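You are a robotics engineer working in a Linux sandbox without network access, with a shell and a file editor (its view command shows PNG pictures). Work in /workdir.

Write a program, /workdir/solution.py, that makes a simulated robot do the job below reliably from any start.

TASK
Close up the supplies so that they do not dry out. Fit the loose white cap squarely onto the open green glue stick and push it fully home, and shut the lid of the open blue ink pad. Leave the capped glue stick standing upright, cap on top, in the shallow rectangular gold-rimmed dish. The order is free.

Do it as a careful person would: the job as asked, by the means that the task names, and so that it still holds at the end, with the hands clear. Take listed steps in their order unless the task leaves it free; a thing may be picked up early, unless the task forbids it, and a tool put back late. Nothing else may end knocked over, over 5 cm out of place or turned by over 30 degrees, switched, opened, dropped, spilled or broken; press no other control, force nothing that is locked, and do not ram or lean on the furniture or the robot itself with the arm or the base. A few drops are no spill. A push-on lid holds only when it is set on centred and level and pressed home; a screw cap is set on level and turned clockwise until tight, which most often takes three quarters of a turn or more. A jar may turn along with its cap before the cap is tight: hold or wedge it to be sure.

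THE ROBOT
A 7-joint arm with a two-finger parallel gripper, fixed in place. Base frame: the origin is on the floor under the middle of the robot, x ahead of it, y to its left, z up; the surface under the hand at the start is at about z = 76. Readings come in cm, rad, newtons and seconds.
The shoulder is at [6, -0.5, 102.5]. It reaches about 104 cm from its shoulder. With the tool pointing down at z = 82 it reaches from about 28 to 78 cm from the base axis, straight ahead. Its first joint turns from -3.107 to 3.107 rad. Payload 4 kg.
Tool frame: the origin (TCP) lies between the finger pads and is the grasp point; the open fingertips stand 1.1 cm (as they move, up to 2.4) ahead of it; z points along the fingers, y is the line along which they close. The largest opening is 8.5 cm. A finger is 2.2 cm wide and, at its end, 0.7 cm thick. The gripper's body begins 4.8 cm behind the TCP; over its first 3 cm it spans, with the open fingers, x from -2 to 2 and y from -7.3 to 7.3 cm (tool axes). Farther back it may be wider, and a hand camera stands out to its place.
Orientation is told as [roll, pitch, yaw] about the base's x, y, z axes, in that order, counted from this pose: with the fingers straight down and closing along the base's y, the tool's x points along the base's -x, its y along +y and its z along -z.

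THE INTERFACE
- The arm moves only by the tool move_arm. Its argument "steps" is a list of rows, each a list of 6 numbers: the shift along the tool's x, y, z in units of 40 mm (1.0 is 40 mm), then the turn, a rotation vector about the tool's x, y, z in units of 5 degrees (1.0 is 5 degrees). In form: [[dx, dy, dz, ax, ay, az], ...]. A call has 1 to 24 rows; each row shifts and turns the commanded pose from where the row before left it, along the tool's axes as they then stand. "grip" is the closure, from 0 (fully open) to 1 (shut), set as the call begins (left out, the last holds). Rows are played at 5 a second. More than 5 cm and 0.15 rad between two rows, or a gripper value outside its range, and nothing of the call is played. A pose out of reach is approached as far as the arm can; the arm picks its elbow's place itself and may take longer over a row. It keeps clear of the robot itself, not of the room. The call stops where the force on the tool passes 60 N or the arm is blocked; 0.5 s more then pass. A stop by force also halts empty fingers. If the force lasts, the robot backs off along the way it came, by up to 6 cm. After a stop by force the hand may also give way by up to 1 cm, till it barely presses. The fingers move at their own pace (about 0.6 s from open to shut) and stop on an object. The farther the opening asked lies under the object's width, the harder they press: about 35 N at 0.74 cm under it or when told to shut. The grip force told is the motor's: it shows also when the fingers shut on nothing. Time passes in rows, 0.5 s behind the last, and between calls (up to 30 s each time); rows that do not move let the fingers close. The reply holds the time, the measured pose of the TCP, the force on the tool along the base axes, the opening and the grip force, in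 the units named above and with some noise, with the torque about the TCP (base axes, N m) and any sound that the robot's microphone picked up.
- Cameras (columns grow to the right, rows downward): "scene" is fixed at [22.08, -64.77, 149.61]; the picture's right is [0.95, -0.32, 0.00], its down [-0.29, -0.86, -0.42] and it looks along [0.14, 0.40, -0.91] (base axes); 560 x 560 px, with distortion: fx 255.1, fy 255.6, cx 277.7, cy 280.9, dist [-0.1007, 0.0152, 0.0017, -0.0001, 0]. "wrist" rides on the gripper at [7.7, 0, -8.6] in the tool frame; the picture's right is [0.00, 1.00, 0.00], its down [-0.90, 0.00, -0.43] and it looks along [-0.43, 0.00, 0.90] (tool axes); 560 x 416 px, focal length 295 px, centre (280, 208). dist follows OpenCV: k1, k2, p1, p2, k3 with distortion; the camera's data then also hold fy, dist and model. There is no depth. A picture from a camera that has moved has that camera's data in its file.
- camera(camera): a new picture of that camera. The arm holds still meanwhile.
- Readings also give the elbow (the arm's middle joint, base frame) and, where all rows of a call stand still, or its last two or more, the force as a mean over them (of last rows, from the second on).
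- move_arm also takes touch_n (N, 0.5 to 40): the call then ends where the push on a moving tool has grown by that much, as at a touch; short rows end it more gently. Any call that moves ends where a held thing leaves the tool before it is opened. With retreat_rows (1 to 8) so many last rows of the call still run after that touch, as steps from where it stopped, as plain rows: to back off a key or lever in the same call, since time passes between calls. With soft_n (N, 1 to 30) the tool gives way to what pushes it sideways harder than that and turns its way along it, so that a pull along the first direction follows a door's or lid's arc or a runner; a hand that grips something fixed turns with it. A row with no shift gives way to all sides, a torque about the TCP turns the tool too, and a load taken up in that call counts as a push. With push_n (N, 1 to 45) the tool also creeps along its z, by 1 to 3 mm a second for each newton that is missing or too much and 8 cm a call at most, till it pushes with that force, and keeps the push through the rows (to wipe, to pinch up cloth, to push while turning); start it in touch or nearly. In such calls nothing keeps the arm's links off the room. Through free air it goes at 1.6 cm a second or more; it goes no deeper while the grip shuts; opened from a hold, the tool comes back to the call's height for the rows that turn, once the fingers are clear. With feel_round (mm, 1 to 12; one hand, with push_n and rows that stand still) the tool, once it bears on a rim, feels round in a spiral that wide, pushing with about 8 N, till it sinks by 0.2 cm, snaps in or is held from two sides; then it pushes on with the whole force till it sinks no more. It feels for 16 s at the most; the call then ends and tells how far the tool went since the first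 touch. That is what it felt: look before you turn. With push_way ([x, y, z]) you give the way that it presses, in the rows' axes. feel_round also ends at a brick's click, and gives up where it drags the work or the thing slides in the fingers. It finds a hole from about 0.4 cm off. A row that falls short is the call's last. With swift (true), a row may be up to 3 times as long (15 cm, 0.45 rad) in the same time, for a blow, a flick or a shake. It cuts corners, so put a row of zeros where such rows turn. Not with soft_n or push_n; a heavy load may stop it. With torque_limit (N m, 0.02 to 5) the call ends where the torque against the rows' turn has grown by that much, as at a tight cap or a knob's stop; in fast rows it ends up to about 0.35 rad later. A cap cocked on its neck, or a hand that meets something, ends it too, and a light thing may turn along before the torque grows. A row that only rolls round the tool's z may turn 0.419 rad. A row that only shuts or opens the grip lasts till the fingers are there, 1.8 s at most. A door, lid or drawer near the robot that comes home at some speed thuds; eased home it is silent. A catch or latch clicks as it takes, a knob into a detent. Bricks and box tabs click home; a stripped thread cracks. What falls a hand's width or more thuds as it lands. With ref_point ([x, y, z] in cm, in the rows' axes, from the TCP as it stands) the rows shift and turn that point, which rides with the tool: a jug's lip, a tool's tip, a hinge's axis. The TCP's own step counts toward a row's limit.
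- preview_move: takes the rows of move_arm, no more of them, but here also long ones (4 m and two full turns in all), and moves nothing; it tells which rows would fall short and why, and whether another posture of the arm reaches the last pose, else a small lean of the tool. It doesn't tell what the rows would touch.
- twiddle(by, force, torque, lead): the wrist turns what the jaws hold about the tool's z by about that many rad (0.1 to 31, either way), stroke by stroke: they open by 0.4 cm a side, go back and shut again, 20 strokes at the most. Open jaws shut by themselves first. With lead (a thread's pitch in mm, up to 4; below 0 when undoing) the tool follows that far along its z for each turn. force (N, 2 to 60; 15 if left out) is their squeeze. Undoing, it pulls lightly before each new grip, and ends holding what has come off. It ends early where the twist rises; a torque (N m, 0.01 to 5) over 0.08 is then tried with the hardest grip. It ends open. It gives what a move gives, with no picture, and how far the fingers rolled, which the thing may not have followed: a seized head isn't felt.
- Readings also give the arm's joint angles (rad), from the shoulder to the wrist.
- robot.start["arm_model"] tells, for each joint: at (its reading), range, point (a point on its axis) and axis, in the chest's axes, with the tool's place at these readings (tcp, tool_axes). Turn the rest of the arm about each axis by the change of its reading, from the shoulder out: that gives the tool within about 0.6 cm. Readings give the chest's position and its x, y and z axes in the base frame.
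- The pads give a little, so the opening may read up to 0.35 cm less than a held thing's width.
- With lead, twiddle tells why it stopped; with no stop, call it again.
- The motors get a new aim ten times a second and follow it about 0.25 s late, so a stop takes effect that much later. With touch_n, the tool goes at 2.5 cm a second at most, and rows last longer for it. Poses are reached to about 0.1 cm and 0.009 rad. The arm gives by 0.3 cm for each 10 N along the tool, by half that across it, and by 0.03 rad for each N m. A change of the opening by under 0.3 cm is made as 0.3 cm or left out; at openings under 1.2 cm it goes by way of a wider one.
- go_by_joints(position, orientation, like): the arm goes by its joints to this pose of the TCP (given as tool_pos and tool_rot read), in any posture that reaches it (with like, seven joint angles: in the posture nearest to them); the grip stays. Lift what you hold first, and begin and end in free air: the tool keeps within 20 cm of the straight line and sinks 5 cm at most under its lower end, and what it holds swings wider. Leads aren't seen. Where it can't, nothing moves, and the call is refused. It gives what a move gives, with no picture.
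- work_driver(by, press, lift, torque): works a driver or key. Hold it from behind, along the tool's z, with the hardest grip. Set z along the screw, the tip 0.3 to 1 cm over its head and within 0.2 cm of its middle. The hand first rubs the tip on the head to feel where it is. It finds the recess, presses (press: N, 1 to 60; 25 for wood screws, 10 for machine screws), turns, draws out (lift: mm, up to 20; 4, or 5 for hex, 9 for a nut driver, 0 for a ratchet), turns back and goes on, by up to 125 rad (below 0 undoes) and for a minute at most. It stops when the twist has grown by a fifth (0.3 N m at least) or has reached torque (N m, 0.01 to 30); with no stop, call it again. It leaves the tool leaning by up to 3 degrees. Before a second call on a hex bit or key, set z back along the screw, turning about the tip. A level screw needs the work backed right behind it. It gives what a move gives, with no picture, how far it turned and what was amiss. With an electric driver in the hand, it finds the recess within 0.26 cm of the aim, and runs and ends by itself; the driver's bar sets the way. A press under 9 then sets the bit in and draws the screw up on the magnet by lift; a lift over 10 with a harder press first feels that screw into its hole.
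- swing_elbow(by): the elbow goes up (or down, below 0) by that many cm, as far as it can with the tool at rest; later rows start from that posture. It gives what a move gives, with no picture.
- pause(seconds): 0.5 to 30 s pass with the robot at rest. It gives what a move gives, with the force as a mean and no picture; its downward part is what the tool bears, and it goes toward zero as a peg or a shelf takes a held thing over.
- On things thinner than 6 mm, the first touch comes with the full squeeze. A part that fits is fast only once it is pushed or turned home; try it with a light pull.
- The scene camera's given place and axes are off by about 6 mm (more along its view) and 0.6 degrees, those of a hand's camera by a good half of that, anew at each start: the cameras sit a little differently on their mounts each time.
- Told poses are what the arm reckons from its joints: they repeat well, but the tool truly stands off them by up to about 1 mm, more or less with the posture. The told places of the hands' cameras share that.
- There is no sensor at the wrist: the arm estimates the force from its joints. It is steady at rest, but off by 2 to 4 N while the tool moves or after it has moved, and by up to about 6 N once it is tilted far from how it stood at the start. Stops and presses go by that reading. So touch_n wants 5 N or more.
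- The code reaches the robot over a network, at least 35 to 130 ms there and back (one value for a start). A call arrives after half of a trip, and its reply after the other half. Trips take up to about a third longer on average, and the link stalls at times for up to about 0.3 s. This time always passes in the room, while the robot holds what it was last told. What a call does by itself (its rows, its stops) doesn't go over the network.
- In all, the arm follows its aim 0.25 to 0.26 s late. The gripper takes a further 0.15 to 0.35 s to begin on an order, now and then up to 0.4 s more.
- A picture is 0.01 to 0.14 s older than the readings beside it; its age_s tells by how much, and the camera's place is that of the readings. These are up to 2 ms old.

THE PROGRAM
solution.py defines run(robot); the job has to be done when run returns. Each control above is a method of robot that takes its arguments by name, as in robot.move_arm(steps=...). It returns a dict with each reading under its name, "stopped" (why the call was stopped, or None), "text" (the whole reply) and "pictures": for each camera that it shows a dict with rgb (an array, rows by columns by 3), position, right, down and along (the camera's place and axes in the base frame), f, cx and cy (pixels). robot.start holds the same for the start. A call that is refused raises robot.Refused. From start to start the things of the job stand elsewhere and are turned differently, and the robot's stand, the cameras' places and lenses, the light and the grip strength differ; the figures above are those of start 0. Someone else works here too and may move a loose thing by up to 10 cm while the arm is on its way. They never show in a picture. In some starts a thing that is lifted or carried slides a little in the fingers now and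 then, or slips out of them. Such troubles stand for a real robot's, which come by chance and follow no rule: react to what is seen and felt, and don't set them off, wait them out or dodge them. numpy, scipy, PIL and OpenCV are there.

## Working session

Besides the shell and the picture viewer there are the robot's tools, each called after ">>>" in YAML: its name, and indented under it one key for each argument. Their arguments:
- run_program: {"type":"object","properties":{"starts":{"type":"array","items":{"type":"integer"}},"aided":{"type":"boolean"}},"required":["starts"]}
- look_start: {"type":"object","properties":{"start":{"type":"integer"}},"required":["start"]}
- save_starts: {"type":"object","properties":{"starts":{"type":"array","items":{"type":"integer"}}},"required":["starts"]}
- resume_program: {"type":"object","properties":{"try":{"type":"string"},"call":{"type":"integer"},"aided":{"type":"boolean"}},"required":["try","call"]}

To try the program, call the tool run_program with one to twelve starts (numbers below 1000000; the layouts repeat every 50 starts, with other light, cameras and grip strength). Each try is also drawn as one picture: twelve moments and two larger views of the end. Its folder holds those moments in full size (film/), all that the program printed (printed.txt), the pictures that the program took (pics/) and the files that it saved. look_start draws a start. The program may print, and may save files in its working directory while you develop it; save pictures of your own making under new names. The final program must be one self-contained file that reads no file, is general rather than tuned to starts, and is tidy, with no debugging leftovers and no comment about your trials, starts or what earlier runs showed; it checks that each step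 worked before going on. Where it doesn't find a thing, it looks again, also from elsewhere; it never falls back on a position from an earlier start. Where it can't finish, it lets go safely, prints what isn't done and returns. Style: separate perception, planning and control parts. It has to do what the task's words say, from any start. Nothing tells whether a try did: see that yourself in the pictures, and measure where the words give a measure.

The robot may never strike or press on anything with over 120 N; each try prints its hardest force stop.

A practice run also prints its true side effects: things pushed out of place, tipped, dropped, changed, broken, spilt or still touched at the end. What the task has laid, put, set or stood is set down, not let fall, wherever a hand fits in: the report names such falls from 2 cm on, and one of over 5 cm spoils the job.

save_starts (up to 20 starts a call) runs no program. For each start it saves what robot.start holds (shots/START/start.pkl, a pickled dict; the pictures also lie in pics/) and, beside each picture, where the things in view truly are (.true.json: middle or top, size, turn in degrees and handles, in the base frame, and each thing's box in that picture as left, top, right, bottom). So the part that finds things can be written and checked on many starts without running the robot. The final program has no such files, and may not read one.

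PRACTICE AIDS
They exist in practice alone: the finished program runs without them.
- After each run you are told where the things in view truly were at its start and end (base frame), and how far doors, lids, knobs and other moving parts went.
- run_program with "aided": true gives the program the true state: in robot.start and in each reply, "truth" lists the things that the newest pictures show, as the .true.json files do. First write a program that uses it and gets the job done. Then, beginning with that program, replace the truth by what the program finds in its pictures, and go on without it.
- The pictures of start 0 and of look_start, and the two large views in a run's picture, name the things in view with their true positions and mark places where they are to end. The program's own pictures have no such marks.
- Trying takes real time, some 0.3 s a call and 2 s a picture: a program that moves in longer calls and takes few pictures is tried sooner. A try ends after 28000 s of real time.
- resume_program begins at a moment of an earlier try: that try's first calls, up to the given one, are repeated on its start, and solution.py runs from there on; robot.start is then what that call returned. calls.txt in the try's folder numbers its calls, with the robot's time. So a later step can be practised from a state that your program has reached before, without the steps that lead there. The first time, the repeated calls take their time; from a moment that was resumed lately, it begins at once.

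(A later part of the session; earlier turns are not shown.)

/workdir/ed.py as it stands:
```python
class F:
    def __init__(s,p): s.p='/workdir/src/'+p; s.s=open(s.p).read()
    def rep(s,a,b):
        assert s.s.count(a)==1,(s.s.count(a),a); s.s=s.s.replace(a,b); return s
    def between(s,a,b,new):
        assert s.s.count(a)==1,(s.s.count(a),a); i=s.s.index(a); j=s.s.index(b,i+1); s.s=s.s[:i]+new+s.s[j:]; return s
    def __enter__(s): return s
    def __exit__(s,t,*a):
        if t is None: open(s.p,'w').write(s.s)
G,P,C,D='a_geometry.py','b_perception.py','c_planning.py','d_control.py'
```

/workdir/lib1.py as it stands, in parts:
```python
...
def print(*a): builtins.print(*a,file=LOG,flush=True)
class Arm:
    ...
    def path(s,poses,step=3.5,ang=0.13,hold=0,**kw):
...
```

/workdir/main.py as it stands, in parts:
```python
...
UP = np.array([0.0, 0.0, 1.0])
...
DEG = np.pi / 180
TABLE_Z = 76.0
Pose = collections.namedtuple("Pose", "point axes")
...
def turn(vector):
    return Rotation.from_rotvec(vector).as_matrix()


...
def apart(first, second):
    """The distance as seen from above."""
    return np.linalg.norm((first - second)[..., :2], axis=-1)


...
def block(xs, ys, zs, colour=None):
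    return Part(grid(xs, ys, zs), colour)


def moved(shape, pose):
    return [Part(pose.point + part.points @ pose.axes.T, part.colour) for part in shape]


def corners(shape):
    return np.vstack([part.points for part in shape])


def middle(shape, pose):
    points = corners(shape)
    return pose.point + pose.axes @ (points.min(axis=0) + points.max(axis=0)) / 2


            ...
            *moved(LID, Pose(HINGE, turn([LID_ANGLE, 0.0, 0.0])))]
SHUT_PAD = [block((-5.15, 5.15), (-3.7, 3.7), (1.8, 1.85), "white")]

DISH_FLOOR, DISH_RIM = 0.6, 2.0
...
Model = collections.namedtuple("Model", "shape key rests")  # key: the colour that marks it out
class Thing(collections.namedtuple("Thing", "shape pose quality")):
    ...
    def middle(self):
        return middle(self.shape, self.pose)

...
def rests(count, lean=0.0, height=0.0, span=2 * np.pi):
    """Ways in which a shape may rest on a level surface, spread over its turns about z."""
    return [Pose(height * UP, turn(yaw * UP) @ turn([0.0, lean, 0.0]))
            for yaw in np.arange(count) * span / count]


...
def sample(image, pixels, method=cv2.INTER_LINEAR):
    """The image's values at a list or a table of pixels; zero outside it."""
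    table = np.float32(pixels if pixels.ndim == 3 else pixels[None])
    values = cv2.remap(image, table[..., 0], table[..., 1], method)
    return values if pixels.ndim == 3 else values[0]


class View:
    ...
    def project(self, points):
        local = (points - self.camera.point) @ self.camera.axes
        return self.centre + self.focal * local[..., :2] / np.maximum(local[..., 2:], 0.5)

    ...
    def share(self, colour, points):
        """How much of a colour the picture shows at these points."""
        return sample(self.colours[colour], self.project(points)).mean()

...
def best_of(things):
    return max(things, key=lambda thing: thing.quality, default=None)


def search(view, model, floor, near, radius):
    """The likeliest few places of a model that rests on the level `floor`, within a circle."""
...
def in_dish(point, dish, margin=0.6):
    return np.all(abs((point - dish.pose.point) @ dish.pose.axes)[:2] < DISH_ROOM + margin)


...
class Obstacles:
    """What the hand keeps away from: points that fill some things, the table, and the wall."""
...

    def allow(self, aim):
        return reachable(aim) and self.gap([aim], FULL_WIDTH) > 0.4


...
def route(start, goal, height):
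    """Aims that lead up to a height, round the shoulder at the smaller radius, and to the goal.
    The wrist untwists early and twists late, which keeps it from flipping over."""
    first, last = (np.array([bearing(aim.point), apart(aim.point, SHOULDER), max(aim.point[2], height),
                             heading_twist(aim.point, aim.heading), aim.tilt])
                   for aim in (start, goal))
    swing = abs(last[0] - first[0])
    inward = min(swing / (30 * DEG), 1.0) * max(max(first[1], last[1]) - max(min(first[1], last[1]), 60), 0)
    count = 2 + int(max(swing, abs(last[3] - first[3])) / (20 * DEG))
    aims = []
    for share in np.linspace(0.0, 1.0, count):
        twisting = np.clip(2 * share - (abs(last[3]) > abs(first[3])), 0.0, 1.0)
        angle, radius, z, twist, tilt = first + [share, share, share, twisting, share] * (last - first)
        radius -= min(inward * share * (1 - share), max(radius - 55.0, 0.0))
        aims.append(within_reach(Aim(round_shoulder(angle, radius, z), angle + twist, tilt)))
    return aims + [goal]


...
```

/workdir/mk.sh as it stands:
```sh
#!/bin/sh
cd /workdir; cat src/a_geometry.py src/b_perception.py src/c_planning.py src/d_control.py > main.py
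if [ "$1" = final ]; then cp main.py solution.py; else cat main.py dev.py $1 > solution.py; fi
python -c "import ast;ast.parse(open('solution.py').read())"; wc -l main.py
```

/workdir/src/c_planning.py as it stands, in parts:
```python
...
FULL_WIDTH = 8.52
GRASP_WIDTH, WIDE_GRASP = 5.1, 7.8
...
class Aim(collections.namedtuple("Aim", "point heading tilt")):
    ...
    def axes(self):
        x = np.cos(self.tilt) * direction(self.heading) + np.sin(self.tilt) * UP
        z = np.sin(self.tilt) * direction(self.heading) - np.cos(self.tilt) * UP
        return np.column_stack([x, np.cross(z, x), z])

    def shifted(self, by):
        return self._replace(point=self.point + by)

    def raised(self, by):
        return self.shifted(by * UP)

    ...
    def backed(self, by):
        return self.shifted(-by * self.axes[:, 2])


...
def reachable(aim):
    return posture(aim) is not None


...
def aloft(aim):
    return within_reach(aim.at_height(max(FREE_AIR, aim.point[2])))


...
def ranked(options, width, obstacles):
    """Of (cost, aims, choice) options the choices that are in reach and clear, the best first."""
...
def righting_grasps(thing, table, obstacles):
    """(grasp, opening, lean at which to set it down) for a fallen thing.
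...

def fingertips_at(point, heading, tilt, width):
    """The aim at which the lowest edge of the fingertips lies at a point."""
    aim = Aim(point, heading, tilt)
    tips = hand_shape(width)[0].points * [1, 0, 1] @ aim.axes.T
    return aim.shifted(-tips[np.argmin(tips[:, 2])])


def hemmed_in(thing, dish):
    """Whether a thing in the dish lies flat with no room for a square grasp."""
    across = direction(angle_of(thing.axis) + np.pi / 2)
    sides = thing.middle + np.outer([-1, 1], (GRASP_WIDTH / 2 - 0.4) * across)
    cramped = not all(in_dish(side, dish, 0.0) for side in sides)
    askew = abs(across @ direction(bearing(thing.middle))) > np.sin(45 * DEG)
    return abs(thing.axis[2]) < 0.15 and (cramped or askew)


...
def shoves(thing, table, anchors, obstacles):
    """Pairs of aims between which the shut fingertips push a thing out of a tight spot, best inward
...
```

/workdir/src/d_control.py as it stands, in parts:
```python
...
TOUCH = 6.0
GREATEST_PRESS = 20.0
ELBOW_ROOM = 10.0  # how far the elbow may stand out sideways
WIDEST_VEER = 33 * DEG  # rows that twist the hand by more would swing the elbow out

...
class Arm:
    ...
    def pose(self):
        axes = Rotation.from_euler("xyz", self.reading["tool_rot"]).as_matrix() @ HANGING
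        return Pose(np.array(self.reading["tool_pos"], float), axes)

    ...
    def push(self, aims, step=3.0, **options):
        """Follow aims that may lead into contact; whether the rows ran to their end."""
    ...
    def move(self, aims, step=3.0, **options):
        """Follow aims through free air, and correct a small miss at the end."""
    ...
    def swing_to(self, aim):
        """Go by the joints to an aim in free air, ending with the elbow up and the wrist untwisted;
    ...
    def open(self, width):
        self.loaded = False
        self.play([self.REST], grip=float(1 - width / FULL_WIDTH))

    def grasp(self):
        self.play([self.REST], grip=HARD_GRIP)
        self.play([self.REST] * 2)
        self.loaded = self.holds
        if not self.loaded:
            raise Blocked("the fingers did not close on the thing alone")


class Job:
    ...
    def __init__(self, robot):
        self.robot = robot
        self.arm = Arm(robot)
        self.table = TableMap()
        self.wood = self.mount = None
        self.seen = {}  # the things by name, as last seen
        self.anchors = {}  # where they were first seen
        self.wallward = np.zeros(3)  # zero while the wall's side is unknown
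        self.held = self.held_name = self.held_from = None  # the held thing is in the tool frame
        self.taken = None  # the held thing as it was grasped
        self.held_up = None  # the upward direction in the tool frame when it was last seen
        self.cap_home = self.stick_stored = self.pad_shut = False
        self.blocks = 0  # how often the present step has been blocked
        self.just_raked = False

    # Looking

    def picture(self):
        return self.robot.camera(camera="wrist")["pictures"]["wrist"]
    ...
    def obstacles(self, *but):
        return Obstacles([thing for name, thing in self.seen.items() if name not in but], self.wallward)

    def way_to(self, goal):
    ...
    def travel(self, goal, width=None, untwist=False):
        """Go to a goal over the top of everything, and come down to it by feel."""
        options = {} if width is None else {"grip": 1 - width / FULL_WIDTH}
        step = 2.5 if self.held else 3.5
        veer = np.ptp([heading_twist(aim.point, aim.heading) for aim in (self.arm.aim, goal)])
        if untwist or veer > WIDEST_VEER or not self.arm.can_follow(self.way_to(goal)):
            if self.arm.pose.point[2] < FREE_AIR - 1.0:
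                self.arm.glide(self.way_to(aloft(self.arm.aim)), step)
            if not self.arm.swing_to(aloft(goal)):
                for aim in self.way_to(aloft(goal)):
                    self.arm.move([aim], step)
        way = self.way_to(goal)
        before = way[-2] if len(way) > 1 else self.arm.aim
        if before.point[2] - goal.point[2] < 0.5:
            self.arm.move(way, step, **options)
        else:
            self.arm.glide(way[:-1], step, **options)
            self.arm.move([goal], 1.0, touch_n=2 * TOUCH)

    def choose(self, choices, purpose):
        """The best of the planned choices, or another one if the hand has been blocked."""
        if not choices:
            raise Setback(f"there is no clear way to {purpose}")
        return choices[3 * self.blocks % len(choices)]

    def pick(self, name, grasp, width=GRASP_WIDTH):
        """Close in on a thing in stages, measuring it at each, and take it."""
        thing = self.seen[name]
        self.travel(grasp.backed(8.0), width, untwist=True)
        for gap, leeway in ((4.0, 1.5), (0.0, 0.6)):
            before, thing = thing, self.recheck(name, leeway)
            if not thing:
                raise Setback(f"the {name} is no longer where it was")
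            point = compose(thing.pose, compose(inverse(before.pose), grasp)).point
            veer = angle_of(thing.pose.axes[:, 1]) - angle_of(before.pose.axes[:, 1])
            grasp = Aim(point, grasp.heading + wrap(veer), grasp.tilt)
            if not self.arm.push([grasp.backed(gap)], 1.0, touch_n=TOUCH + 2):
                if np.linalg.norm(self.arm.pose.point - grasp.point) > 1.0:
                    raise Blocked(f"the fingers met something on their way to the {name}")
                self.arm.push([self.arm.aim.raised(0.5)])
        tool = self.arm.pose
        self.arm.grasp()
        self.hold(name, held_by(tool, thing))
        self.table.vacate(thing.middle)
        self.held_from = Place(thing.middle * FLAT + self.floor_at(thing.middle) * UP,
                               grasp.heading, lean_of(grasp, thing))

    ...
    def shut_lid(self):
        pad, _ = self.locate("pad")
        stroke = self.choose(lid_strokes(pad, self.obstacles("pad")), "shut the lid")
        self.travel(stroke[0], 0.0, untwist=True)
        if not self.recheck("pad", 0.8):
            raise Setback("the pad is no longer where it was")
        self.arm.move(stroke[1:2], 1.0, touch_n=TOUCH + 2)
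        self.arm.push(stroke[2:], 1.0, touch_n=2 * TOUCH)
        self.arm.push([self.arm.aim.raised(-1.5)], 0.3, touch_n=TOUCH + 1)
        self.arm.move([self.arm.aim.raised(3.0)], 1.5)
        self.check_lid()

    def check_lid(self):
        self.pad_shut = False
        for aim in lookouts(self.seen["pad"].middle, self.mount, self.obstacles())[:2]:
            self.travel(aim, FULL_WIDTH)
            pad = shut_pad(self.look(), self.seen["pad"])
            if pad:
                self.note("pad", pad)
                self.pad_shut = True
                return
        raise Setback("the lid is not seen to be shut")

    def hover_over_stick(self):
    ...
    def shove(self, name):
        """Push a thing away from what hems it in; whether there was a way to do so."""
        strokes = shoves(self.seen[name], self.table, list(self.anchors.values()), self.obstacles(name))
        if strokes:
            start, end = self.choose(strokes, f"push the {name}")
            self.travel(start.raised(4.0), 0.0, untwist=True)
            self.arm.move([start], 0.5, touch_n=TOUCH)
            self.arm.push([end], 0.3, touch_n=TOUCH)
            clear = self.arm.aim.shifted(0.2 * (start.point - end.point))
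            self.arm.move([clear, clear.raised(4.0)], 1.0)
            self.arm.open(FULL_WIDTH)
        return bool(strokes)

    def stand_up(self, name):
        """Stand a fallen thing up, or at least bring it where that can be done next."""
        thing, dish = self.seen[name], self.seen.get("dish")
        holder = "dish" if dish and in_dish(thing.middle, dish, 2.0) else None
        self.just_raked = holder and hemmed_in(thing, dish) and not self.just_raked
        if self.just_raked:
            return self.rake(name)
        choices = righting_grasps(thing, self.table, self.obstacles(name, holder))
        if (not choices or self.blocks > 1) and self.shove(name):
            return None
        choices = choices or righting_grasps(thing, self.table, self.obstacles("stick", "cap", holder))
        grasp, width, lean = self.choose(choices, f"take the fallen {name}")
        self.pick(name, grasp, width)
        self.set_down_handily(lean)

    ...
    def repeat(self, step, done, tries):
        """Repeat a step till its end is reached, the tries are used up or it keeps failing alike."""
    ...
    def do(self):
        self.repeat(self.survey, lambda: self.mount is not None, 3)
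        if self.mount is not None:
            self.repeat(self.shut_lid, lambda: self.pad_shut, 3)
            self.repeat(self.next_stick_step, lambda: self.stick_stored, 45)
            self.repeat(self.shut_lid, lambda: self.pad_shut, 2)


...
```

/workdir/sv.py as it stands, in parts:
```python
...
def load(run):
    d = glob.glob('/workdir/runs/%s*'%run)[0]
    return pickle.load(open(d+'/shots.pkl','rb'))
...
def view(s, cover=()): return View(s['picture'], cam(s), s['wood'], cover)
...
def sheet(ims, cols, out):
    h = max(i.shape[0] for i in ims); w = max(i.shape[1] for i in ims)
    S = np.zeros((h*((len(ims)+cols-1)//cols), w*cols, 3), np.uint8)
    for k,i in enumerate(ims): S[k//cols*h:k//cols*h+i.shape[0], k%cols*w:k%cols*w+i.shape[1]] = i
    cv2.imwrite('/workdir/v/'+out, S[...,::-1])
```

```bash
cd /workdir; cat src/b_perception.py
```

```text
# ------------------------------------------------------------------------------------------------
# Perception
# ------------------------------------------------------------------------------------------------

Model = collections.namedtuple("Model", "shape key rests")  # key: the colour that marks it out


class Thing(collections.namedtuple("Thing", "shape pose quality")):
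    """A shape as it was seen. The quality runs from 0 to 1."""

    @property
    def middle(self):
        return middle(self.shape, self.pose)

    @property
    def axis(self):
        return self.pose.axes[:, 2]

    @property
    def upright(self):
        return self.axis[2] > 0.9

    @property
    def lying(self):
        return abs(self.axis[2]) < 0.9

    @property
    def parts(self):
        return moved(self.shape, self.pose)


def rests(count, lean=0.0, height=0.0, span=2 * np.pi):
    """Ways in which a shape may rest on a level surface, spread over its turns about z."""
    return [Pose(height * UP, turn(yaw * UP) @ turn([0.0, lean, 0.0]))
            for yaw in np.arange(count) * span / count]


MODELS = {
    "stick": [Model(shape, "green", ways) for shape in (OPEN_STICK, CAPPED_STICK)
              for ways in (rests(1), rests(20, np.pi / 2, 1.27))],
    "cap": [Model(CAP, "white", ways)
            for ways in (rests(1), rests(12, np.pi / 2, 1.29), rests(1, np.pi, CAP_LENGTH))],
    "pad": [Model(OPEN_PAD, "blue", rests(16))],
    "dish": [Model(DISH, "white", rests(10, span=np.pi))],
}
UNKNOWN = 0.5  # the share of every colour where the picture shows nothing
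LEAST_QUALITY = {"stick": 0.36, "cap": 0.42, "pad": 0.33, "dish": 0.47}
FAINT = 0.6  # this share of it is worth a closer look, and enough for a thing at its known place


def smoothed(picture, blur):
    return cv2.GaussianBlur(picture["rgb"].astype(np.float32), (0, 0), blur) + 4


def chroma(image):
    return np.log(image[..., 0] / image[..., 1]), np.log(image[..., 2] / image[..., 1])


def wood_colour(pictures):
    """The table's colour as this camera renders it; the floor is wooden too, but darker."""
    pixels = np.vstack([smoothed(picture, 2.0)[::4, ::4].reshape(-1, 3) for picture in pictures])
    red, blue = chroma(pixels)
    wood = pixels[(red > 0.0) & (red < 0.5) & (blue > -0.7) & (blue < -0.12)]
    return np.median(wood[wood[:, 1] > 0.85 * np.percentile(wood[:, 1], 80)], axis=0)


def colour_maps(image):
    """How much each pixel is of each colour, for an image that is divided by the wood's colour."""
    red, blue = chroma(image)
    light = np.log(image.mean(axis=2))
    pale = 3.09 * blue - 2.28 * red  # 0 on wood and 1 on white
    green = -0.805 * red - 0.594 * blue  # across that line
    return {
        "white": ramp(pale, 0.15, 0.45) * ramp(pale, 2.0, 1.5) * ramp(abs(green), 0.14, 0.07)
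        * ramp(light, -0.9, -0.55),
        "green": ramp(red, -0.10, -0.22) * ramp(green, 0.05, 0.13) * ramp(light, -1.4, -1.1),
        "blue": ramp(blue, 0.5, 0.7) * ramp(red, -0.15, -0.3),
        "black": ramp(light, -0.55, -0.85) * ramp(blue, 0.7, 0.5),
        "dim": ramp(light, -0.1, -0.35),
        "wood": ramp(np.hypot(red, blue), 0.13, 0.08) * ramp(light, -0.8, -0.6),
    }


def sample(image, pixels, method=cv2.INTER_LINEAR):
    """The image's values at a list or a table of pixels; zero outside it."""
    table = np.float32(pixels if pixels.ndim == 3 else pixels[None])
    values = cv2.remap(image, table[..., 0], table[..., 1], method)
    return values if pixels.ndim == 3 else values[0]


class View:
    """A picture with its camera's pose. What the parts in `cover` hide is left out."""

    def __init__(self, picture, camera, wood, cover=()):
        self.camera = camera
        self.focal = picture["f"]
        self.centre = np.array([picture["cx"], picture["cy"]]) - 0.5
        image = np.float32(smoothed(picture, 0.7) / wood)
        self.size = image.shape[:2]
        self.visible = np.float32(self.paint(cover)[0] < 0)
        self.colours = {name: share * self.visible for name, share in colour_maps(image).items()}
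        self.pyramids = {name: [share + UNKNOWN * (1 - self.visible)] for name, share in self.colours.items()}
        for levels in self.pyramids.values():
            for _ in range(3):
                levels.append(cv2.pyrDown(levels[-1]))
        red, green, blue = cv2.split(image)
        self.tones = cv2.merge([(red + green + blue) / 3, 2 * (red - green), 2 * (blue - green)])

    def project(self, points):
        local = (points - self.camera.point) @ self.camera.axes
        return self.centre + self.focal * local[..., :2] / np.maximum(local[..., 2:], 0.5)

    def on_level(self, pixels, z):
        """Where the rays of these pixels come down to the height z."""
        axes, origin = self.camera.axes, self.camera.point
        rays = (pixels - self.centre) / self.focal @ axes[:, :2].T + axes[:, 2]
        return origin + rays * (z - origin[2]) / np.minimum(rays[..., 2:], -0.05)

    def share(self, colour, points):
        """How much of a colour the picture shows at these points."""
        return sample(self.colours[colour], self.project(points)).mean()

    def paint(self, parts, origin=(0, 0), size=None, scale=1):
        """The number of the part that each pixel would show (else -1), and each part's outline."""
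        owner = np.full(size or self.size, -1, np.int16)
        outlines = {}
        distances = [np.linalg.norm(part.points.mean(axis=0) - self.camera.point) for part in parts]
        for index in np.argsort(distances)[::-1]:
            pixels = self.project(parts[index].points) / scale - origin
            outlines[index] = cv2.convexHull(np.float32(pixels), returnPoints=False).ravel()
            polygon = np.int32(np.round(16 * pixels[outlines[index]]))
            cv2.fillConvexPoly(owner, polygon, int(index), shift=4)
        return owner, outlines


def outline_points(view, parts):
    """Points on the visible outlines of the coloured parts, and their normals in the picture."""
    owner, outlines = view.paint(parts)
    colourless = [index for index, part in enumerate(parts) if part.colour is None]
    points, normals = [], []
    for index in set(outlines) - set(colourless):
        ring = parts[index].points[outlines[index]]
        sides = np.linalg.norm(view.project(np.roll(ring, -1, axis=0)) - view.project(ring), axis=1)
        starts, length = np.cumsum(sides) - sides, max(sides.sum(), 4.0)
        marks = np.arange(0.0, length, max(2.0, length / 120))
        before, here, after = (
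            np.column_stack([np.interp(marks + shift, starts, axis, period=length)
                             for axis in ring.T]) for shift in (-0.7, 0.0, 0.7))
        pixels = view.project(here)
        outward = (view.project(after) - view.project(before))[:, ::-1] * [1, -1]
        outward /= np.linalg.norm(outward, axis=1, keepdims=True) + 1e-9
        inner, outer = (sample(owner + 1, pixels + shift * outward, cv2.INTER_NEAREST) - 1
                        for shift in (-1, 2))
        seen = ((inner == index) & ~np.isin(outer, colourless)
                & (sample(view.visible, pixels + 2 * outward) > 0.99))
        points.append(here[seen])
        normals.append(outward[seen])
    return np.vstack(points), np.vstack(normals)


def nearest_edges(view, pixels, normals, reach):
    """How far along each normal the clearest edge lies, and how clear it is (0 to 1)."""
    offsets = np.arange(-reach - 0.75, reach + 0.76, 0.25)
    across = pixels[:, None] + offsets[:, None] * normals[:, None]
    along = (normals[:, ::-1] * [1, -1])[:, None]
    profile = sum(sample(view.tones, across + shift * along) for shift in (-1.5, 0.0, 1.5)) / 3
    steps = np.linalg.norm(profile[:, 6:] - profile[:, :-6], axis=2)
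    offsets = offsets[3:-3]
    best = np.argmax(steps * (1 - 0.3 * (offsets / reach) ** 2), axis=1)
    strength = steps[np.arange(len(best)), best] * (abs(offsets[best]) < reach)
    return offsets[best], ramp(strength, 0.04, 0.16)


def refine(views, shape, pose, spread, frame=np.eye(3), reaches=(5, 3, 2, 2)):
    """Draw a shape's outline onto the pictures' edges, which are sought within `reaches` pixels.

    `spread` tells how unsure the pose is along and about the axes of `frame`; 0 holds it fixed.
    The result's quality is the share of the outline that lies on an edge.
    """
    free = np.flatnonzero(spread)

    def posed(values):
        change = np.zeros(6)
        change[free] = values * np.asarray(spread)[free]
        return Pose(pose.point + frame @ change[:3], turn(frame @ change[3:]) @ pose.axes)

    def misses(values):
        trial = posed(values)
        return np.concatenate([
            np.sum((view.project(trial.point + local @ trial.axes.T) - edges) * normals, axis=1)
            for view, local, edges, normals in matches])

    def cost(values):
        gaps = misses(values) / (0.3 * reach)
        return np.append(np.sign(gaps) * np.sqrt(weights * np.log1p(gaps ** 2)), 1.5 * values)

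    best = np.zeros(len(free))
    for reach in reaches:
        now, matches, weights = posed(best), [], []
        for view in views:
            points, normals = outline_points(view, moved(shape, now))
            if len(points) < 10:
                return Thing(shape, now, 0.0)
            offsets, clearness = nearest_edges(view, view.project(points), normals, reach)
            edges = view.project(points) + offsets[:, None] * normals
            matches.append((view, (points - now.point) @ now.axes, edges, normals))
            weights = np.append(weights, clearness)
        best = least_squares(cost, best, max_nfev=12).x
    return Thing(shape, posed(best), np.mean(weights * (abs(misses(best)) < 1.0)))


def match_colours(view, model, pose, leeway):
    """Slide a shape over its level, by up to `leeway`, to where the picture's colours fit best."""
    parts, centre = moved(model.shape, pose), middle(model.shape, pose)
    pixels = view.project(corners(parts))
    level = int(np.log2(np.clip(np.ptp(pixels, axis=0).min() / 20, 1, 8)))
    scale = 2 ** level
    extent = np.ptp(pixels, axis=0) / scale
    if extent.max() > 200:
        return Thing(model.shape, pose, 0.0)
    window = int(np.ceil(leeway * view.focal / np.linalg.norm(centre - view.camera.point) / scale))
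    rim = int(max(2, round(0.12 * extent.min())))
    origin = np.floor(pixels.min(axis=0) / scale).astype(int) - rim - 1
    size = np.ceil(extent).astype(int) + 2 * rim + 3
    owner, _ = view.paint(parts, origin, tuple(size[::-1]), scale)
    cut = np.float32([[1, 0, window - origin[0]], [0, 1, window - origin[1]]])
    scores = weights = 0.0
    for colour in {part.colour for part in parts}:
        inside = np.float32([part.colour == colour for part in parts] + [False])[owner]
        kernel, weight = inside / max(inside.sum(), 40), min(inside.sum() / 40, 1.0)
        if colour == model.key:
            brush = cv2.getStructuringElement(cv2.MORPH_ELLIPSE, (2 * rim + 1, 2 * rim + 1))
            around = cv2.dilate(inside, brush) - inside
            kernel, weight = 2 * (kernel - around / max(around.sum(), 40)), 2.0
        patch = cv2.warpAffine(view.pyramids[colour][level], cut, tuple(size + 2 * window),
                               borderValue=UNKNOWN)
        scores, weights = scores + cv2.matchTemplate(patch, kernel, cv2.TM_CCORR), weights + weight
    _, score, _, place = cv2.minMaxLoc(scores / weights)
    found = view.on_level(view.project(centre) + (np.array(place) - window) * scale, centre[2])
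    return Thing(model.shape, Pose(pose.point + found - centre, pose.axes), score)


def fit(view, model, pose, leeway):
    """Fit a model near a pose, first by its colours and then by its edges."""
    spread = [1.0, 1.0, 0.0, 0.0, 0.0, 0.2 if len(model.rests) > 1 else 0.0]
    rough = match_colours(view, model, pose, leeway)
    fine = refine([view], model.shape, rough.pose, spread, reaches=(8, 5, 3, 2, 2))
    return fine._replace(quality=fine.quality * match_colours(view, model, fine.pose, 0.05).quality)


def best_of(things):
    return max(things, key=lambda thing: thing.quality, default=None)


def search(view, model, floor, near, radius):
    """The likeliest few places of a model that rests on the level `floor`, within a circle."""
    extent = np.ptp(corners(model.shape), axis=0).max()
    cell = max(2.5, extent / 3)
    marked = np.argwhere(cv2.blur(view.colours[model.key], (5, 5))[::2, ::2] > 0.5)[:, ::-1] * 2.0
    spots = view.on_level(marked, floor + middle(model.shape, model.rests[0])[2])
    spots = spots[apart(spots, near) < radius]
    guesses = []
    for spot in np.unique(np.round(spots[:, :2] / cell), axis=0) * cell:
        poses = [Pose(np.append(spot - middle(model.shape, rest)[:2], floor) + rest.point, rest.axes)
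                 for rest in model.rests]
        guesses.append(best_of(match_colours(view, model, pose, 0.7 * cell) for pose in poses))
    found = []
    for guess in sorted(guesses, key=lambda guess: -guess.quality):
        distinct = all(apart(guess.middle, other.middle) > extent / 2 for other in found)
        if guess.quality > 0.25 and distinct and len(found) < 4:
            found.append(fit(view, model, guess.pose, 1.0))
    return found


def level_frame(axis):
    along = direction(angle_of(axis))
    return np.column_stack([along, np.cross(UP, along), UP])


def reversed_pose(pose, length):
    """A pose turned end for end within the first `length` along its z."""
    return compose(pose, Pose(length * UP, turn([0.0, np.pi, 0.0])))


def triangulate(views, thing):
    """How a thing rests, from several sides: it may lie on or lean against something else."""
    centre = middle(thing.shape, Pose(np.zeros(3), np.eye(3)))
    shape = moved(thing.shape, Pose(-centre, np.eye(3)))
    frame = level_frame(thing.axis)
    ray = views[0].camera.point - thing.middle
    fits = []
    for height in (0.0, 0.4, 1.2, 2.0, 2.8):
        pitch = 0.2 if height and thing.shape is not CAP else 0.0
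        if thing.shape is CAP:
            ways = [rest.axes for model in MODELS["cap"] for rest in model.rests]
        else:
            ways = [turn(lean * frame[:, 1]) @ thing.pose.axes for lean in {0.0, -1.5 * pitch, 1.5 * pitch}]
        fits += [refine(views, shape, Pose(thing.middle + height * ray / ray[2], axes),
                        [1.0, 1.0, min(height, 0.5), 0.0, pitch, 0.2], frame, (8, 5, 3, 2, 2))
                 for axes in ways]
        if best_of(fits).quality > 0.8:
            break
    best = best_of(fits)
    return Thing(thing.shape, compose(best.pose, Pose(-centre, np.eye(3))), best.quality)


def stands_out(views, cap):
    """Whether a cap shows as white against its surroundings, as a corner of a label does not."""
    shell = Model([CAP_SHELL], "white", [])
    return cap.quality * max(match_colours(view, shell, cap.pose, 0.15).quality for view in views) > 0.4


def ends_checked(views, stick):
    """The lying stick, open or capped and either way round, whichever its outline shows."""
    poses = stick.pose, reversed_pose(stick.pose, KNOB_LENGTH + CAP_SEAT)
    spread = [0.3, 0.1, 0.1, 0.0, 0.0, 0.01]
    return best_of(refine(views, shape, pose, spread, level_frame(stick.axis), (3, 2, 2))
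                   for shape in (OPEN_STICK, CAPPED_STICK) for pose in poses)


def mouth_checked(view, cap):
    """The cap, turned end for end if need be: its open end shows dimmer than the rim round it."""
    sight = view.camera.point - cap.middle
    facing = sight @ cap.axis / np.linalg.norm(sight)
    end = cap.pose.point + CAP_LENGTH * (facing > 0) * cap.axis
    across = np.cross(cap.axis, sight + 1e-6)
    across /= np.linalg.norm(across)

    def light(radius, angles):
        ring = np.outer(np.cos(angles), across) + np.outer(np.sin(angles), np.cross(across, cap.axis))
        return np.median(sample(view.tones, view.project(end + radius * ring))[:, 0])

    sides = grid((0.0, np.pi), np.linspace(-0.5, 0.5, 7)).sum(axis=1)
    hollow = light(0.5, np.arange(16) * np.pi / 8) < 0.85 * light(1.14, sides)
    if abs(facing) < 0.25 or hollow == (facing < 0):
        return cap
    return cap._replace(pose=reversed_pose(cap.pose, CAP_LENGTH))


def refit(view, name, known, leeway):
    """A known thing measured anew; None if it does not show within `leeway` of its place."""
    model = min((model for model in MODELS[name] if model.shape is known.shape),
                key=lambda model: abs(model.rests[0].axes[2, 2] - known.axis[2]))
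    thing = fit(view, model, known.pose, leeway)
    there = thing.quality > FAINT * LEAST_QUALITY[name] and apart(thing.middle, known.middle) < leeway
    return thing if there else None


def overlaps(view, thing, other):
    """Whether the middle of a thing lies within another thing's outline in the picture."""
    owner, _ = view.paint(other.parts)
    return sample(owner + 1, view.project(thing.middle[None]), cv2.INTER_NEAREST)[0] > 0


def find_mount(pictures, told, wood, width):
    """The camera's true pose in the tool frame, from where the finger pads show; else None."""
    spread = [0.4, 0.4, 0.6, 0.001, 0.001, 0.005]
    hand = best_of(
        refine([view], hand_shape(width), Pose(depth * told.axes[:, 2], np.eye(3)), spread,
               told.axes, (24, 12, 6, 3, 2, 2))
        for view in (View(picture, told, wood) for picture in pictures)
        for depth in (0.0, -0.7, 0.7))
    return compose(inverse(hand.pose), told) if hand.quality > 0.7 else None


def fit_in_hand(view, tool, held, earlier_up):
    """A held thing as it now sits in the tool frame. It may have swung in the pads and slid down,
    also while `earlier_up` (in the tool frame) still pointed up."""
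    across = tool.axes[:, 1]
    pads = Pose(tool.point + 0.8 * tool.axes[:, 2], tool.axes)
    inner = compose(inverse(pads), compose(tool, held.pose))
    shape = moved(held.shape, inner)
    swing = 0.01 if held.shape is CAP else 0.08  # the cap is too short to show a small swing
    earlier = tool.axes @ earlier_up
    fits = []
    for up in [UP] if earlier[2] > 0.9 else [UP, earlier, (UP + earlier) / np.linalg.norm(UP + earlier)]:
        frame = np.column_stack([np.cross(across, up), across, up])
        for drop, lean in grid(np.arange(0.0, 2.1, 0.5), (0.0, -1.5 * swing, 1.5 * swing)):
            thing = refine([view], shape, Pose(pads.point - drop * up, turn(lean * across) @ pads.axes),
                           [0.08, 0.05, 0.4, 0.0, swing, 0.0], frame, (9, 5, 2, 2))
            if (thing.pose.point - pads.point) @ up < 0.4:
                fits.append(thing)
    slid = best_of(fits)
    same = refine([view], shape, pads, [0.04, 0.05, 0.04, 0.0, 0.008, 0.0], pads.axes, (2, 2))
    if slid and slid.quality > max(0.4, same.quality + 0.12):
        return Thing(held.shape, compose(inverse(tool), compose(slid.pose, inner)), slid.quality)
    return held._replace(quality=same.quality)


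def stick_hangs_from(view, cap, stood):
    """Whether the stick shows under a lifted cap rather than at the pose where it stood."""
    spread, reaches = [0.12, 0.12, 0.0, 0.0, 0.0, 0.0], (3, 2, 2)
    foot = compose(cap, Pose(-CAP_SEAT * UP, np.eye(3)))
    return (refine([view], BARREL, foot, spread, reaches=reaches).quality
            > max(0.3, refine([view], BARREL, stood, spread, reaches=reaches).quality))


def shut_pad(view, pad):
    """The pad if its lid's label lies flat over the base and no ink shows, else None."""
    model = Model(SHUT_PAD, "white", rests(8, span=np.pi))
    for top in [fit(view, model, pad.pose, 1.5), *search(view, model, TABLE_Z, pad.middle, 14.0)]:
        ink = top.pose.point + grid(range(-4, 5), range(-3, 4), [1.3]) @ top.pose.axes.T
        if top.quality > 0.3 and view.share("white", ink) > 0.5 and view.share("blue", ink) < 0.2:
            return top
    return None


def places_in_dish(view, dish):
    """Places on the dish's floor, those first that are near its middle and clear of trinkets."""
    xs, ys = np.meshgrid(np.arange(-64, 65) / 10, np.arange(-42, 43) / 10)
    floor = dish.pose.point + np.dstack([xs, ys, np.full(xs.shape, DISH_FLOOR)]) @ dish.pose.axes.T
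    light = sample(view.tones, view.project(floor))[..., 0] + 0.01
    plain = cv2.resize(cv2.medianBlur(light[::4, ::4].copy(), 5), light.shape[::-1])
    marks = np.minimum(4 * abs(light / plain - 1), 1.5) ** 2
    cost = cv2.GaussianBlur(marks, (0, 0), 14) + 0.003 * (xs ** 2 + 2 * ys ** 2)
    inner = (abs(xs) < DISH_ROOM[0] - 1.5) & (abs(ys) < DISH_ROOM[1] - 1.4)
    places = []
    for place in floor[inner][np.argsort(cost[inner])]:
        if all(apart(place, other) > 1.5 for other in places):
            places.append(place)
    return places


def in_dish(point, dish, margin=0.6):
    return np.all(abs((point - dish.pose.point) @ dish.pose.axes)[:2] < DISH_ROOM + margin)


class TableMap:
    """Where the table was bare when it was last seen."""
    CELL = 0.5
    CORNER = np.array([-30.0, -100.0])

    def __init__(self):
        xs, ys = np.meshgrid(np.arange(260), np.arange(400))
        self.points = np.dstack([self.CORNER + self.CELL * np.dstack([xs, ys]),
                                 np.full(xs.shape, TABLE_Z)])
        self.bare = np.zeros(xs.shape, np.float32)

    def update(self, view):
        pixels = view.project(self.points)
        seen = (sample(view.visible, pixels) > 0.99) & (apart(self.points, view.camera.point) < 35)
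        self.bare[seen] = sample(view.colours["wood"], pixels)[seen]

    def vacate(self, point):
        self.bare[apart(self.points, point) < 3.5] = 1.0

    def clutter(self, points):
        """The share of these points that are not over bare table."""
        return 1 - sample(self.bare, (points[:, :2] - self.CORNER) / self.CELL).mean()

    def free_places(self, anchors):
        """Bare places and the room round each. Lying between the anchors, they are on the table."""
        room = self.CELL * cv2.distanceTransform(
            np.uint8(cv2.medianBlur(self.bare, 3) > 0.5), cv2.DIST_L2, 3)
        between = np.zeros(room.shape, np.uint8)
        cells = np.int32((np.array(anchors)[:, :2] - self.CORNER) / self.CELL)
        cv2.fillConvexPoly(between, cv2.convexHull(cells), 1)
        free = ((between > 0) & (room > 2.5))[::4, ::4]
        return self.points[::4, ::4][free], room[::4, ::4][free]
```

```bash
cd /workdir; cat sv.py; cat lg.sh; ls runs | tail -40; ls runs/040* | head -30
```

```text
import sys, pickle, glob, numpy as np, cv2
sys.path.insert(0,'/workdir')
from main import *
def load(run):
    d = glob.glob('/workdir/runs/%s*'%run)[0]
    return pickle.load(open(d+'/shots.pkl','rb'))
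def cam(s): return compose(Pose(*s['tool']), Pose(*s['mount']))
def view(s, cover=()): return View(s['picture'], cam(s), s['wood'], cover)
def draw(img, v, parts, org, sc, col):
    for p in parts:
        px = (v.project(p.points)+0.5-org)*sc
        h = cv2.convexHull(np.float32(px))
        cv2.polylines(img, [np.int32(h*16)], True, col, 1, cv2.LINE_AA, 4)
def crop(s, centre, half=70, sc=3, things=()):
    v = view(s); c = np.int32(v.project(np.array(centre))); org = c-half
    im = cv2.warpAffine(s['picture']['rgb'], np.float32([[1,0,-org[0]],[0,1,-org[1]]]), (2*half,2*half))
    im = cv2.resize(im, None, fx=sc, fy=sc, interpolation=cv2.INTER_CUBIC)
    for parts, col in things: draw(im, v, parts, org, sc, col)
    return im
def sheet(ims, cols, out):
    h = max(i.shape[0] for i in ims); w = max(i.shape[1] for i in ims)
    S = np.zeros((h*((len(ims)+cols-1)//cols), w*cols, 3), np.uint8)
    for k,i in enumerate(ims): S[k//cols*h:k//cols*h+i.shape[0], k%cols*w:k%cols*w+i.shape[1]] = i
    cv2.imwrite('/workdir/v/'+out, S[...,::-1])
#!/bin/sh
# compact log: lg.sh RUNGLOB
for d in runs/$1*; do echo "== $d"; grep -v "^    #" $d/log.txt | grep -v "^  shot [0-9]* $" | grep -v "^> recheck" | sed 's/ax \[0\. 0\. 1\.\]//; s/  */ /g' | cut -c1-150; done
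033_start233
033_start234
033_start235
034_start236
034_start237
034_start238
034_start239
034_start240
034_start241
034_start242
034_start243
034_start244
034_start245
034_start246
034_start247
035_start123441
035_start248
035_start249
035_start301115
035_start40521
035_start512320
035_start654302
035_start7311
035_start777713
035_start845604
035_start88125
035_start990028
036_start248
037_start123441
038_start248
039_start301
039_start302
039_start303
039_start304
040_start300
040_start313
040_start321
040_start327
040_start347
040_start349
runs/040_start300:
calls.txt
film
film.png
log.txt
pics
printed.txt
shots.pkl
solution.py

runs/040_start313:
calls.txt
film
film.png
log.txt
pics
printed.txt
shots.pkl
solution.py

runs/040_start321:
calls.txt
film
film.png
log.txt
pics
printed.txt
shots.pkl
solution.py
```

```bash
cd /workdir; export OMP_NUM_THREADS=1; cat > /tmp/tab.py <<'E'
import sys; sys.path.insert(0,'/workdir')
from sv import *
import re
ims=[]
for run in ('040_start300','040_start313','040_start349'):
    S=load(run); log=open(glob.glob('runs/%s*'%run)[0]+'/log.txt').read().split('\n')
    i=[k for k,l in enumerate(log) if 'shutpad' in l][0]
    n=[int(l.split()[1]) for l in log[:i] if l.startswith('  shot')][-1]
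    s=S[n]; v=view(s); t=s['truth']['blue ink pad']; print(t)
    m=np.array([float(x) for x in re.search(r'mid \[(.*?)\]',log[i]).group(1).split()])
    top=best_of(search(v,Model(SHUT_PAD,'white',rests(8,span=np.pi)),TABLE_Z,m,10))
    xs,ys=np.meshgrid(np.arange(-200,201)/25,np.arange(-200,201)/25)
    P=top.pose.point+np.dstack([xs,ys,np.full(xs.shape,1.6)])@top.pose.axes.T
    im=sample(s['picture']['rgb'],v.project(P)).copy()
    for k in range(0,401,25): im[k,::4]=255,0,0; im[::4,k]=255,0,0
    ims.append(im)
sheet(ims,3,'tab.png')
E
python /tmp/tab.py
```

```text
{'name': 'blue ink pad', 'centre': [68.7, -37.5, 76.7], 'size': [10.4, 7.4, 1.4], 'yaw': 135.0, 'tilt': 0, 'foot_top_z': [76.0, 77.4]}
{'name': 'blue ink pad', 'centre': [75.1, 22.0, 76.7], 'size': [10.4, 7.4, 1.4], 'yaw': 180.0, 'tilt': 0, 'foot_top_z': [76.0, 77.4]}
{'name': 'blue ink pad', 'centre': [68.6, -37.5, 76.7], 'size': [10.4, 7.4, 1.4], 'yaw': 135.0, 'tilt': 0, 'foot_top_z': [76.0, 77.4]}
```

View /workdir/v/tab.png

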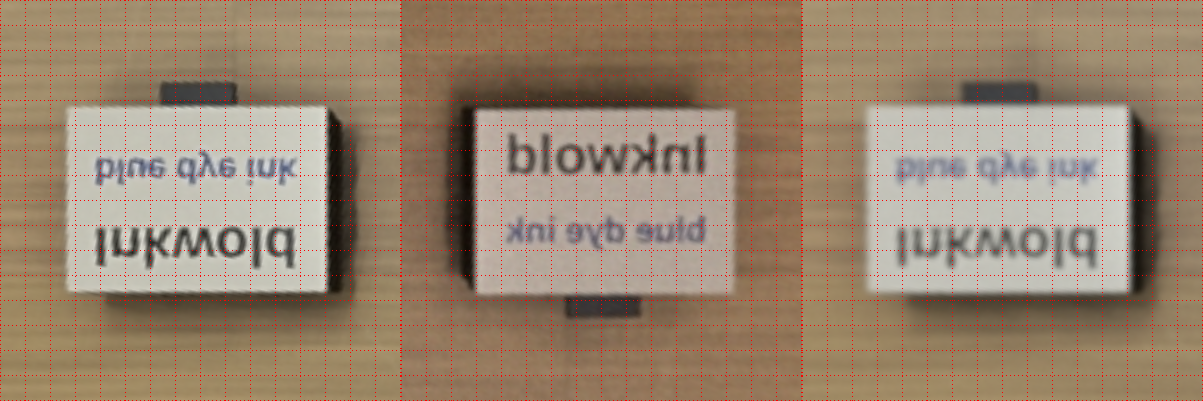

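```bash
cd /workdir; export OMP_NUM_THREADS=1; cp -r src src_041_before; cat > /tmp/e.py <<'E'
import sys; sys.path.insert(0,'/workdir')
from ed import *
with F(G) as f:
    f.rep('''SHUT_PAD = [block((-5.15, 5.15), (-3.7, 3.7), (1.8, 1.85), "white")]
''','''LABEL = [block((-5.15, 5.15), (-3.7, 3.7), (1.8, 1.85), "white")]  # on top of the shut lid
SHUT_PAD = LABEL + [block((-1.5, 1.5), (-4.8, 4.8), (1.5, 1.85))]  # with room for its tab on either side
''')
with F(P) as f:
    f.rep('model = Model(SHUT_PAD, "white"','model = Model(LABEL, "white"')
    f.rep('''view.share("blue", ink) < 0.2:
            return top
''','''view.share("blue", ink) < 0.2:
            return top._replace(shape=SHUT_PAD)
''')
with F(C) as f:
    f.rep('''    def allow(self, aim):''','''    def room_round(self, thing):
        return apart(self.points[:, None], Obstacles([thing]).points[1:]).min()

    def allow(self, aim):''') if False else None
    f.rep('''    count = 2 + int(max(swing, abs(last[3] - first[3])) / (20 * DEG))
''','''    count = 2 + int(max(swing, abs(last[3] - first[3]), abs(last[4] - first[4]) / 2) / (20 * DEG))
''')
E
python /tmp/e.py; grep -n "np.zeros((1, 3))" src/*; grep -n "SHUT_PAD" src/* *.py | grep -v "^main.py\|^solution.py\|^good_\|^old_main"
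```

```text
src/c_planning.py:129:        clouds = [np.zeros((1, 3))]
src/a_geometry.py:125:SHUT_PAD = LABEL + [block((-1.5, 1.5), (-4.8, 4.8), (1.5, 1.85))]  # with room for its tab on either side
src/b_perception.py:404:            return top._replace(shape=SHUT_PAD)
dev.py:29:def _desc(t): return '%s q%.2f mid %s ax %s' % ({id(CAP): 'cap', id(OPEN_STICK): 'open', id(CAPPED_STICK): 'capped', id(OPEN_PAD): 'openpad', id(SHUT_PAD): 'shutpad', id(DISH): 'dish'}[id(t.shape)], t.quality, t.middle.round(2), t.axis.round(2))
p2.py:50:SHUT_PAD = [block((-5.15, 5.15), (-3.7, 3.7), (1.8, 1.85), "white")]
sc_res.py:5:        self.note('pad', Thing(SHUT_PAD, Pose(np.array([*PAD[:2], 76.]), turn(PAD[2] * DEG * UP)), 1.0)); self.check_lid()
t4.py:11:    for tag,sh,f in (('pad',pad_shape(LID_OPEN),padpose),('pad above',pad_shape(LID_OPEN),padpose),('end',SHUT_PAD,padpose),('dish look',DISH,dishpose)):
```

```bash
cd /workdir; export OMP_NUM_THREADS=1; cat > /tmp/e.py <<'E'
import sys; sys.path.insert(0,'/workdir')
from ed import *
with F(C) as f:
    f.rep('''def fingertips_at(''','''def cramped(thing, choices, obstacles):
    """Whether there is no righting grasp, or only an askew one with no room for the thing to turn."""
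    roomy = apart(obstacles.points, thing.middle).min() > 5.5
    return not any(roomy or width == GRASP_WIDTH for _, width, _ in choices)


def fingertips_at(''')
    f.rep('''    cramped = not all(in_dish(side, dish, 0.0) for side in sides)
''','''    at_rim = not all(in_dish(side, dish, 0.0) for side in sides)
''')
    f.rep('(cramped or askew)','(at_rim or askew)')
    f.s = f.s.rstrip('\n') + '''


def lid_presses(pad, obstacles):
    """Aims at which the shut fingertips rest on the middle of the shut lid."""
    top = middle(LABEL, pad.pose)
    aims = [(cost + tilt, fingertips_at(top, heading, tilt, 0.0))
            for cost, heading in headings_round(top, 90) for tilt in np.array([0, 20, 40]) * DEG]
    return ranked([(cost, [aim, aim.raised(4.0)], aim) for cost, aim in aims], 0.0, obstacles)


'''
with F(D) as f:
    f.rep('''GREATEST_PRESS = 20.0
''','''GREATEST_PRESS = 20.0
MOST_SHOVES = 6
''')
    f.rep('''        self.just_raked = False

''','''        self.just_raked = False
        self.shoves_made = 0
        self.lid_in_doubt = False

''')
    f.rep('''                for aim in self.way_to(aloft(goal)):
                    self.arm.move([aim], step)
''','''                for aim in self.way_to(aloft(goal))[1:]:
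                    if not (reachable(aim) and self.arm.swing_to(aim)):
                        self.arm.move([aim], step)
''')
    f.rep('''        self.arm.push(stroke[2:], 1.0, touch_n=2 * TOUCH)
        self.arm.push([self.arm.aim.raised(-1.5)], 0.3, touch_n=TOUCH + 1)
        self.arm.move([self.arm.aim.raised(3.0)], 1.5)
        self.check_lid()
''','''        self.arm.push(stroke[2:], 1.0, touch_n=2 * TOUCH)
        self.press_lid(self.arm.aim)

    def press_lid(self, aim):
        self.arm.push([aim.raised(-1.5)], 0.3, touch_n=TOUCH + 1)
        self.arm.move([self.arm.aim.raised(3.0)], 1.5)
        self.check_lid()
        self.lid_in_doubt = False

    def reshut_lid(self):
        """Press the lid down once more: work right beside the pad may have left it ajar."""
        self.check_lid()
        aim = self.choose(lid_presses(self.seen["pad"], self.obstacles("pad")), "press the lid")
        self.travel(aim.raised(3.0), 0.0, untwist=True)
        self.press_lid(aim)
''')
    f.rep('''        strokes = shoves(self.seen[name], self.table, list(self.anchors.values()), self.obstacles(name))
        if strokes:
            start, end = self.choose(strokes, f"push the {name}")
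            self.travel(start.raised(4.0), 0.0, untwist=True)
            self.arm.move([start], 0.5, touch_n=TOUCH)
            self.arm.push([end], 0.3, touch_n=TOUCH)
            clear = self.arm.aim.shifted(0.2 * (start.point - end.point))
            self.arm.move([clear, clear.raised(4.0)], 1.0)
            self.arm.open(FULL_WIDTH)
        return bool(strokes)
''','''        strokes = shoves(self.seen[name], self.table, list(self.anchors.values()), self.obstacles(name))
        if not strokes or self.shoves_made >= MOST_SHOVES:
            return False
        self.shoves_made += 1
        start, end = self.choose(strokes, f"push the {name}")
        self.travel(start.raised(4.0), 0.0, untwist=True)
        self.work_at(start.point)
        self.arm.move([start], 0.5, touch_n=TOUCH)
        self.arm.push([end], 0.3, touch_n=TOUCH)
        clear = self.arm.aim.shifted(0.2 * (start.point - end.point))
        self.arm.move([clear, clear.raised(4.0)], 1.0)
        self.arm.open(FULL_WIDTH)
        return True
''')
    f.rep('''        choices = righting_grasps(thing, self.table, self.obstacles(name, holder))
        if (not choices or self.blocks > 1) and self.shove(name):
''','''        obstacles = self.obstacles(name, holder)
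        choices = righting_grasps(thing, self.table, obstacles)
        if (cramped(thing, choices, obstacles) or self.blocks > 1) and self.shove(name):
''')
    f.rep('''        thing = self.seen[name]
        self.travel(grasp.backed(8.0), width, untwist=True)
''','''        thing = self.seen[name]
        self.travel(grasp.backed(8.0), width, untwist=True)
        self.work_at(thing.middle)
''')
    f.rep('''    def pick(self, name''','''    def work_at(self, point):
        """Note that the fingers are about to work at a point, where they might disturb the pad."""
        if self.pad_shut and apart(corners(self.seen["pad"].parts), point).min() < 7.0:
            self.lid_in_doubt = True

    def pick(self, name''')
    f.rep('''            self.repeat(self.shut_lid, lambda: self.pad_shut, 2)
''','''            self.repeat(self.reshut_lid, lambda: not (self.pad_shut and self.lid_in_doubt), 2)
            self.repeat(self.shut_lid, lambda: self.pad_shut, 2)
''')
E
python /tmp/e.py; ./mk.sh; cat sc_res.py; grep -h "note" runs/03[345]_*/log.txt | grep -c shutpad
```

```text
1749 main.py

def scenario(spy):
    def sl(self):
        self.pad_shut = True; self.cap_home = CAPHOME
        self.note('pad', Thing(SHUT_PAD, Pose(np.array([*PAD[:2], 76.]), turn(PAD[2] * DEG * UP)), 1.0)); self.check_lid()
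    Job.shut_lid = sl
    sw = Job.sweep
    Job.sweep = lambda self, name, strictness=1.0: iter([]) if name in (('pad', 'cap') if CAPHOME else ('pad',)) else sw(self, name, strictness)
    arm = Arm(spy); arm.open(FULL_WIDTH); arm.move([aloft(arm.aim)])
    spy.start.update(arm.reading)
    spy.start['pictures'] = spy.camera(camera='wrist')['pictures']
    init = Job.__init__
    def i2(self, r): init(self, r); self.anchors.update({k: np.array(v, float) for k, v in ANCH.items()})
    Job.__init__ = i2
0grep: runs/03[345]_*/log.txt: No such file or directory
```

```bash
cd /workdir; export OMP_NUM_THREADS=1; cat > /tmp/n.py <<'E'
import sys,glob,json; sys.path.insert(0,'/workdir')
from main import *
out=[]
for d in sorted(glob.glob('shots/*')):
    fs=glob.glob(d+'/pics/*scene*.true.json')
    if not fs: continue
    T=json.load(open(fs[0])); T=T if isinstance(T,list) else T.get('things',T)
    T={t['name']:t for t in T}
    try: p=T['blue ink pad']; s=T['glue stick']; c=T['glue stick cap']
    except KeyError: continue
    pose=Pose(np.array([*p['centre'][:2],76.]),turn(p['yaw']*DEG*UP))
    C=corners(moved(SHUT_PAD,pose))
    out.append((d,round(apart(C,np.array(s['centre'])).min(),1),round(apart(C,np.array(c['centre'])).min(),1)))
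print(len(out)); print(sorted(out,key=lambda o:min(o[1:]))[:15])
E
python /tmp/n.py
```

```text
3
[('shots/26', np.float64(22.2), np.float64(8.9)), ('shots/48', np.float64(29.8), np.float64(8.9)), ('shots/9', np.float64(22.1), np.float64(8.9))]
```

```bash
cd /workdir; export OMP_NUM_THREADS=1; ls shots | wc -l; ls shots/1/pics; cat > /tmp/n.py <<'E'
import sys,glob,json,pickle; sys.path.insert(0,'/workdir')
from main import *
out={}
for d in sorted(glob.glob('runs/0[12]*_start*')):
    k=int(d.split('start')[1])%50
    if k in out: continue
    try: S=pickle.load(open(d+'/shots.pkl','rb'))
    except Exception: continue
    T={}
    for s in S[:8]:
        for n,t in s['truth'].items(): T.setdefault(n,t)
    try: p=T['blue ink pad']; s=T['glue stick']; c=T['glue stick cap']
    except KeyError: continue
    pose=Pose(np.array([*p['centre'][:2],76.]),turn(p['yaw']*DEG*UP))
    C=corners(moved(SHUT_PAD,pose))
    out[k]=(k,float(round(apart(C,np.array(s['centre'])).min(),1)),float(round(apart(C,np.array(c['centre'])).min(),1)))
print(len(out)); print(sorted(out.values(),key=lambda o:min(o[1:]))[:25])
E
timeout 500 python /tmp/n.py
```

```text
50
000_scene.json
000_scene.png
000_scene.true.json
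000_wrist.json
000_wrist.png
000_wrist.true.json
40
[(21, 3.6, 8.8), (41, 4.1, 8.9), (0, 6.9, 8.9), (49, 7.8, 8.9), (3, 26.4, 8.9), (10, 39.4, 8.9), (20, 13.5, 8.9), (40, 35.4, 8.9), (24, 24.7, 8.9), (4, 40.4, 8.9), (43, 25.8, 8.9), (30, 32.2, 8.9), (44, 37.4, 8.9), (47, 16.0, 8.9), (9, 22.1, 8.9), (12, 26.2, 8.9), (13, 12.6, 8.9), (23, 29.2, 8.9), (26, 22.2, 8.9), (37, 28.2, 8.9), (14, 27.3, 8.9), (17, 20.8, 8.9), (35, 27.8, 8.9), (42, 15.7, 8.9), (16, 26.4, 8.9)]
```

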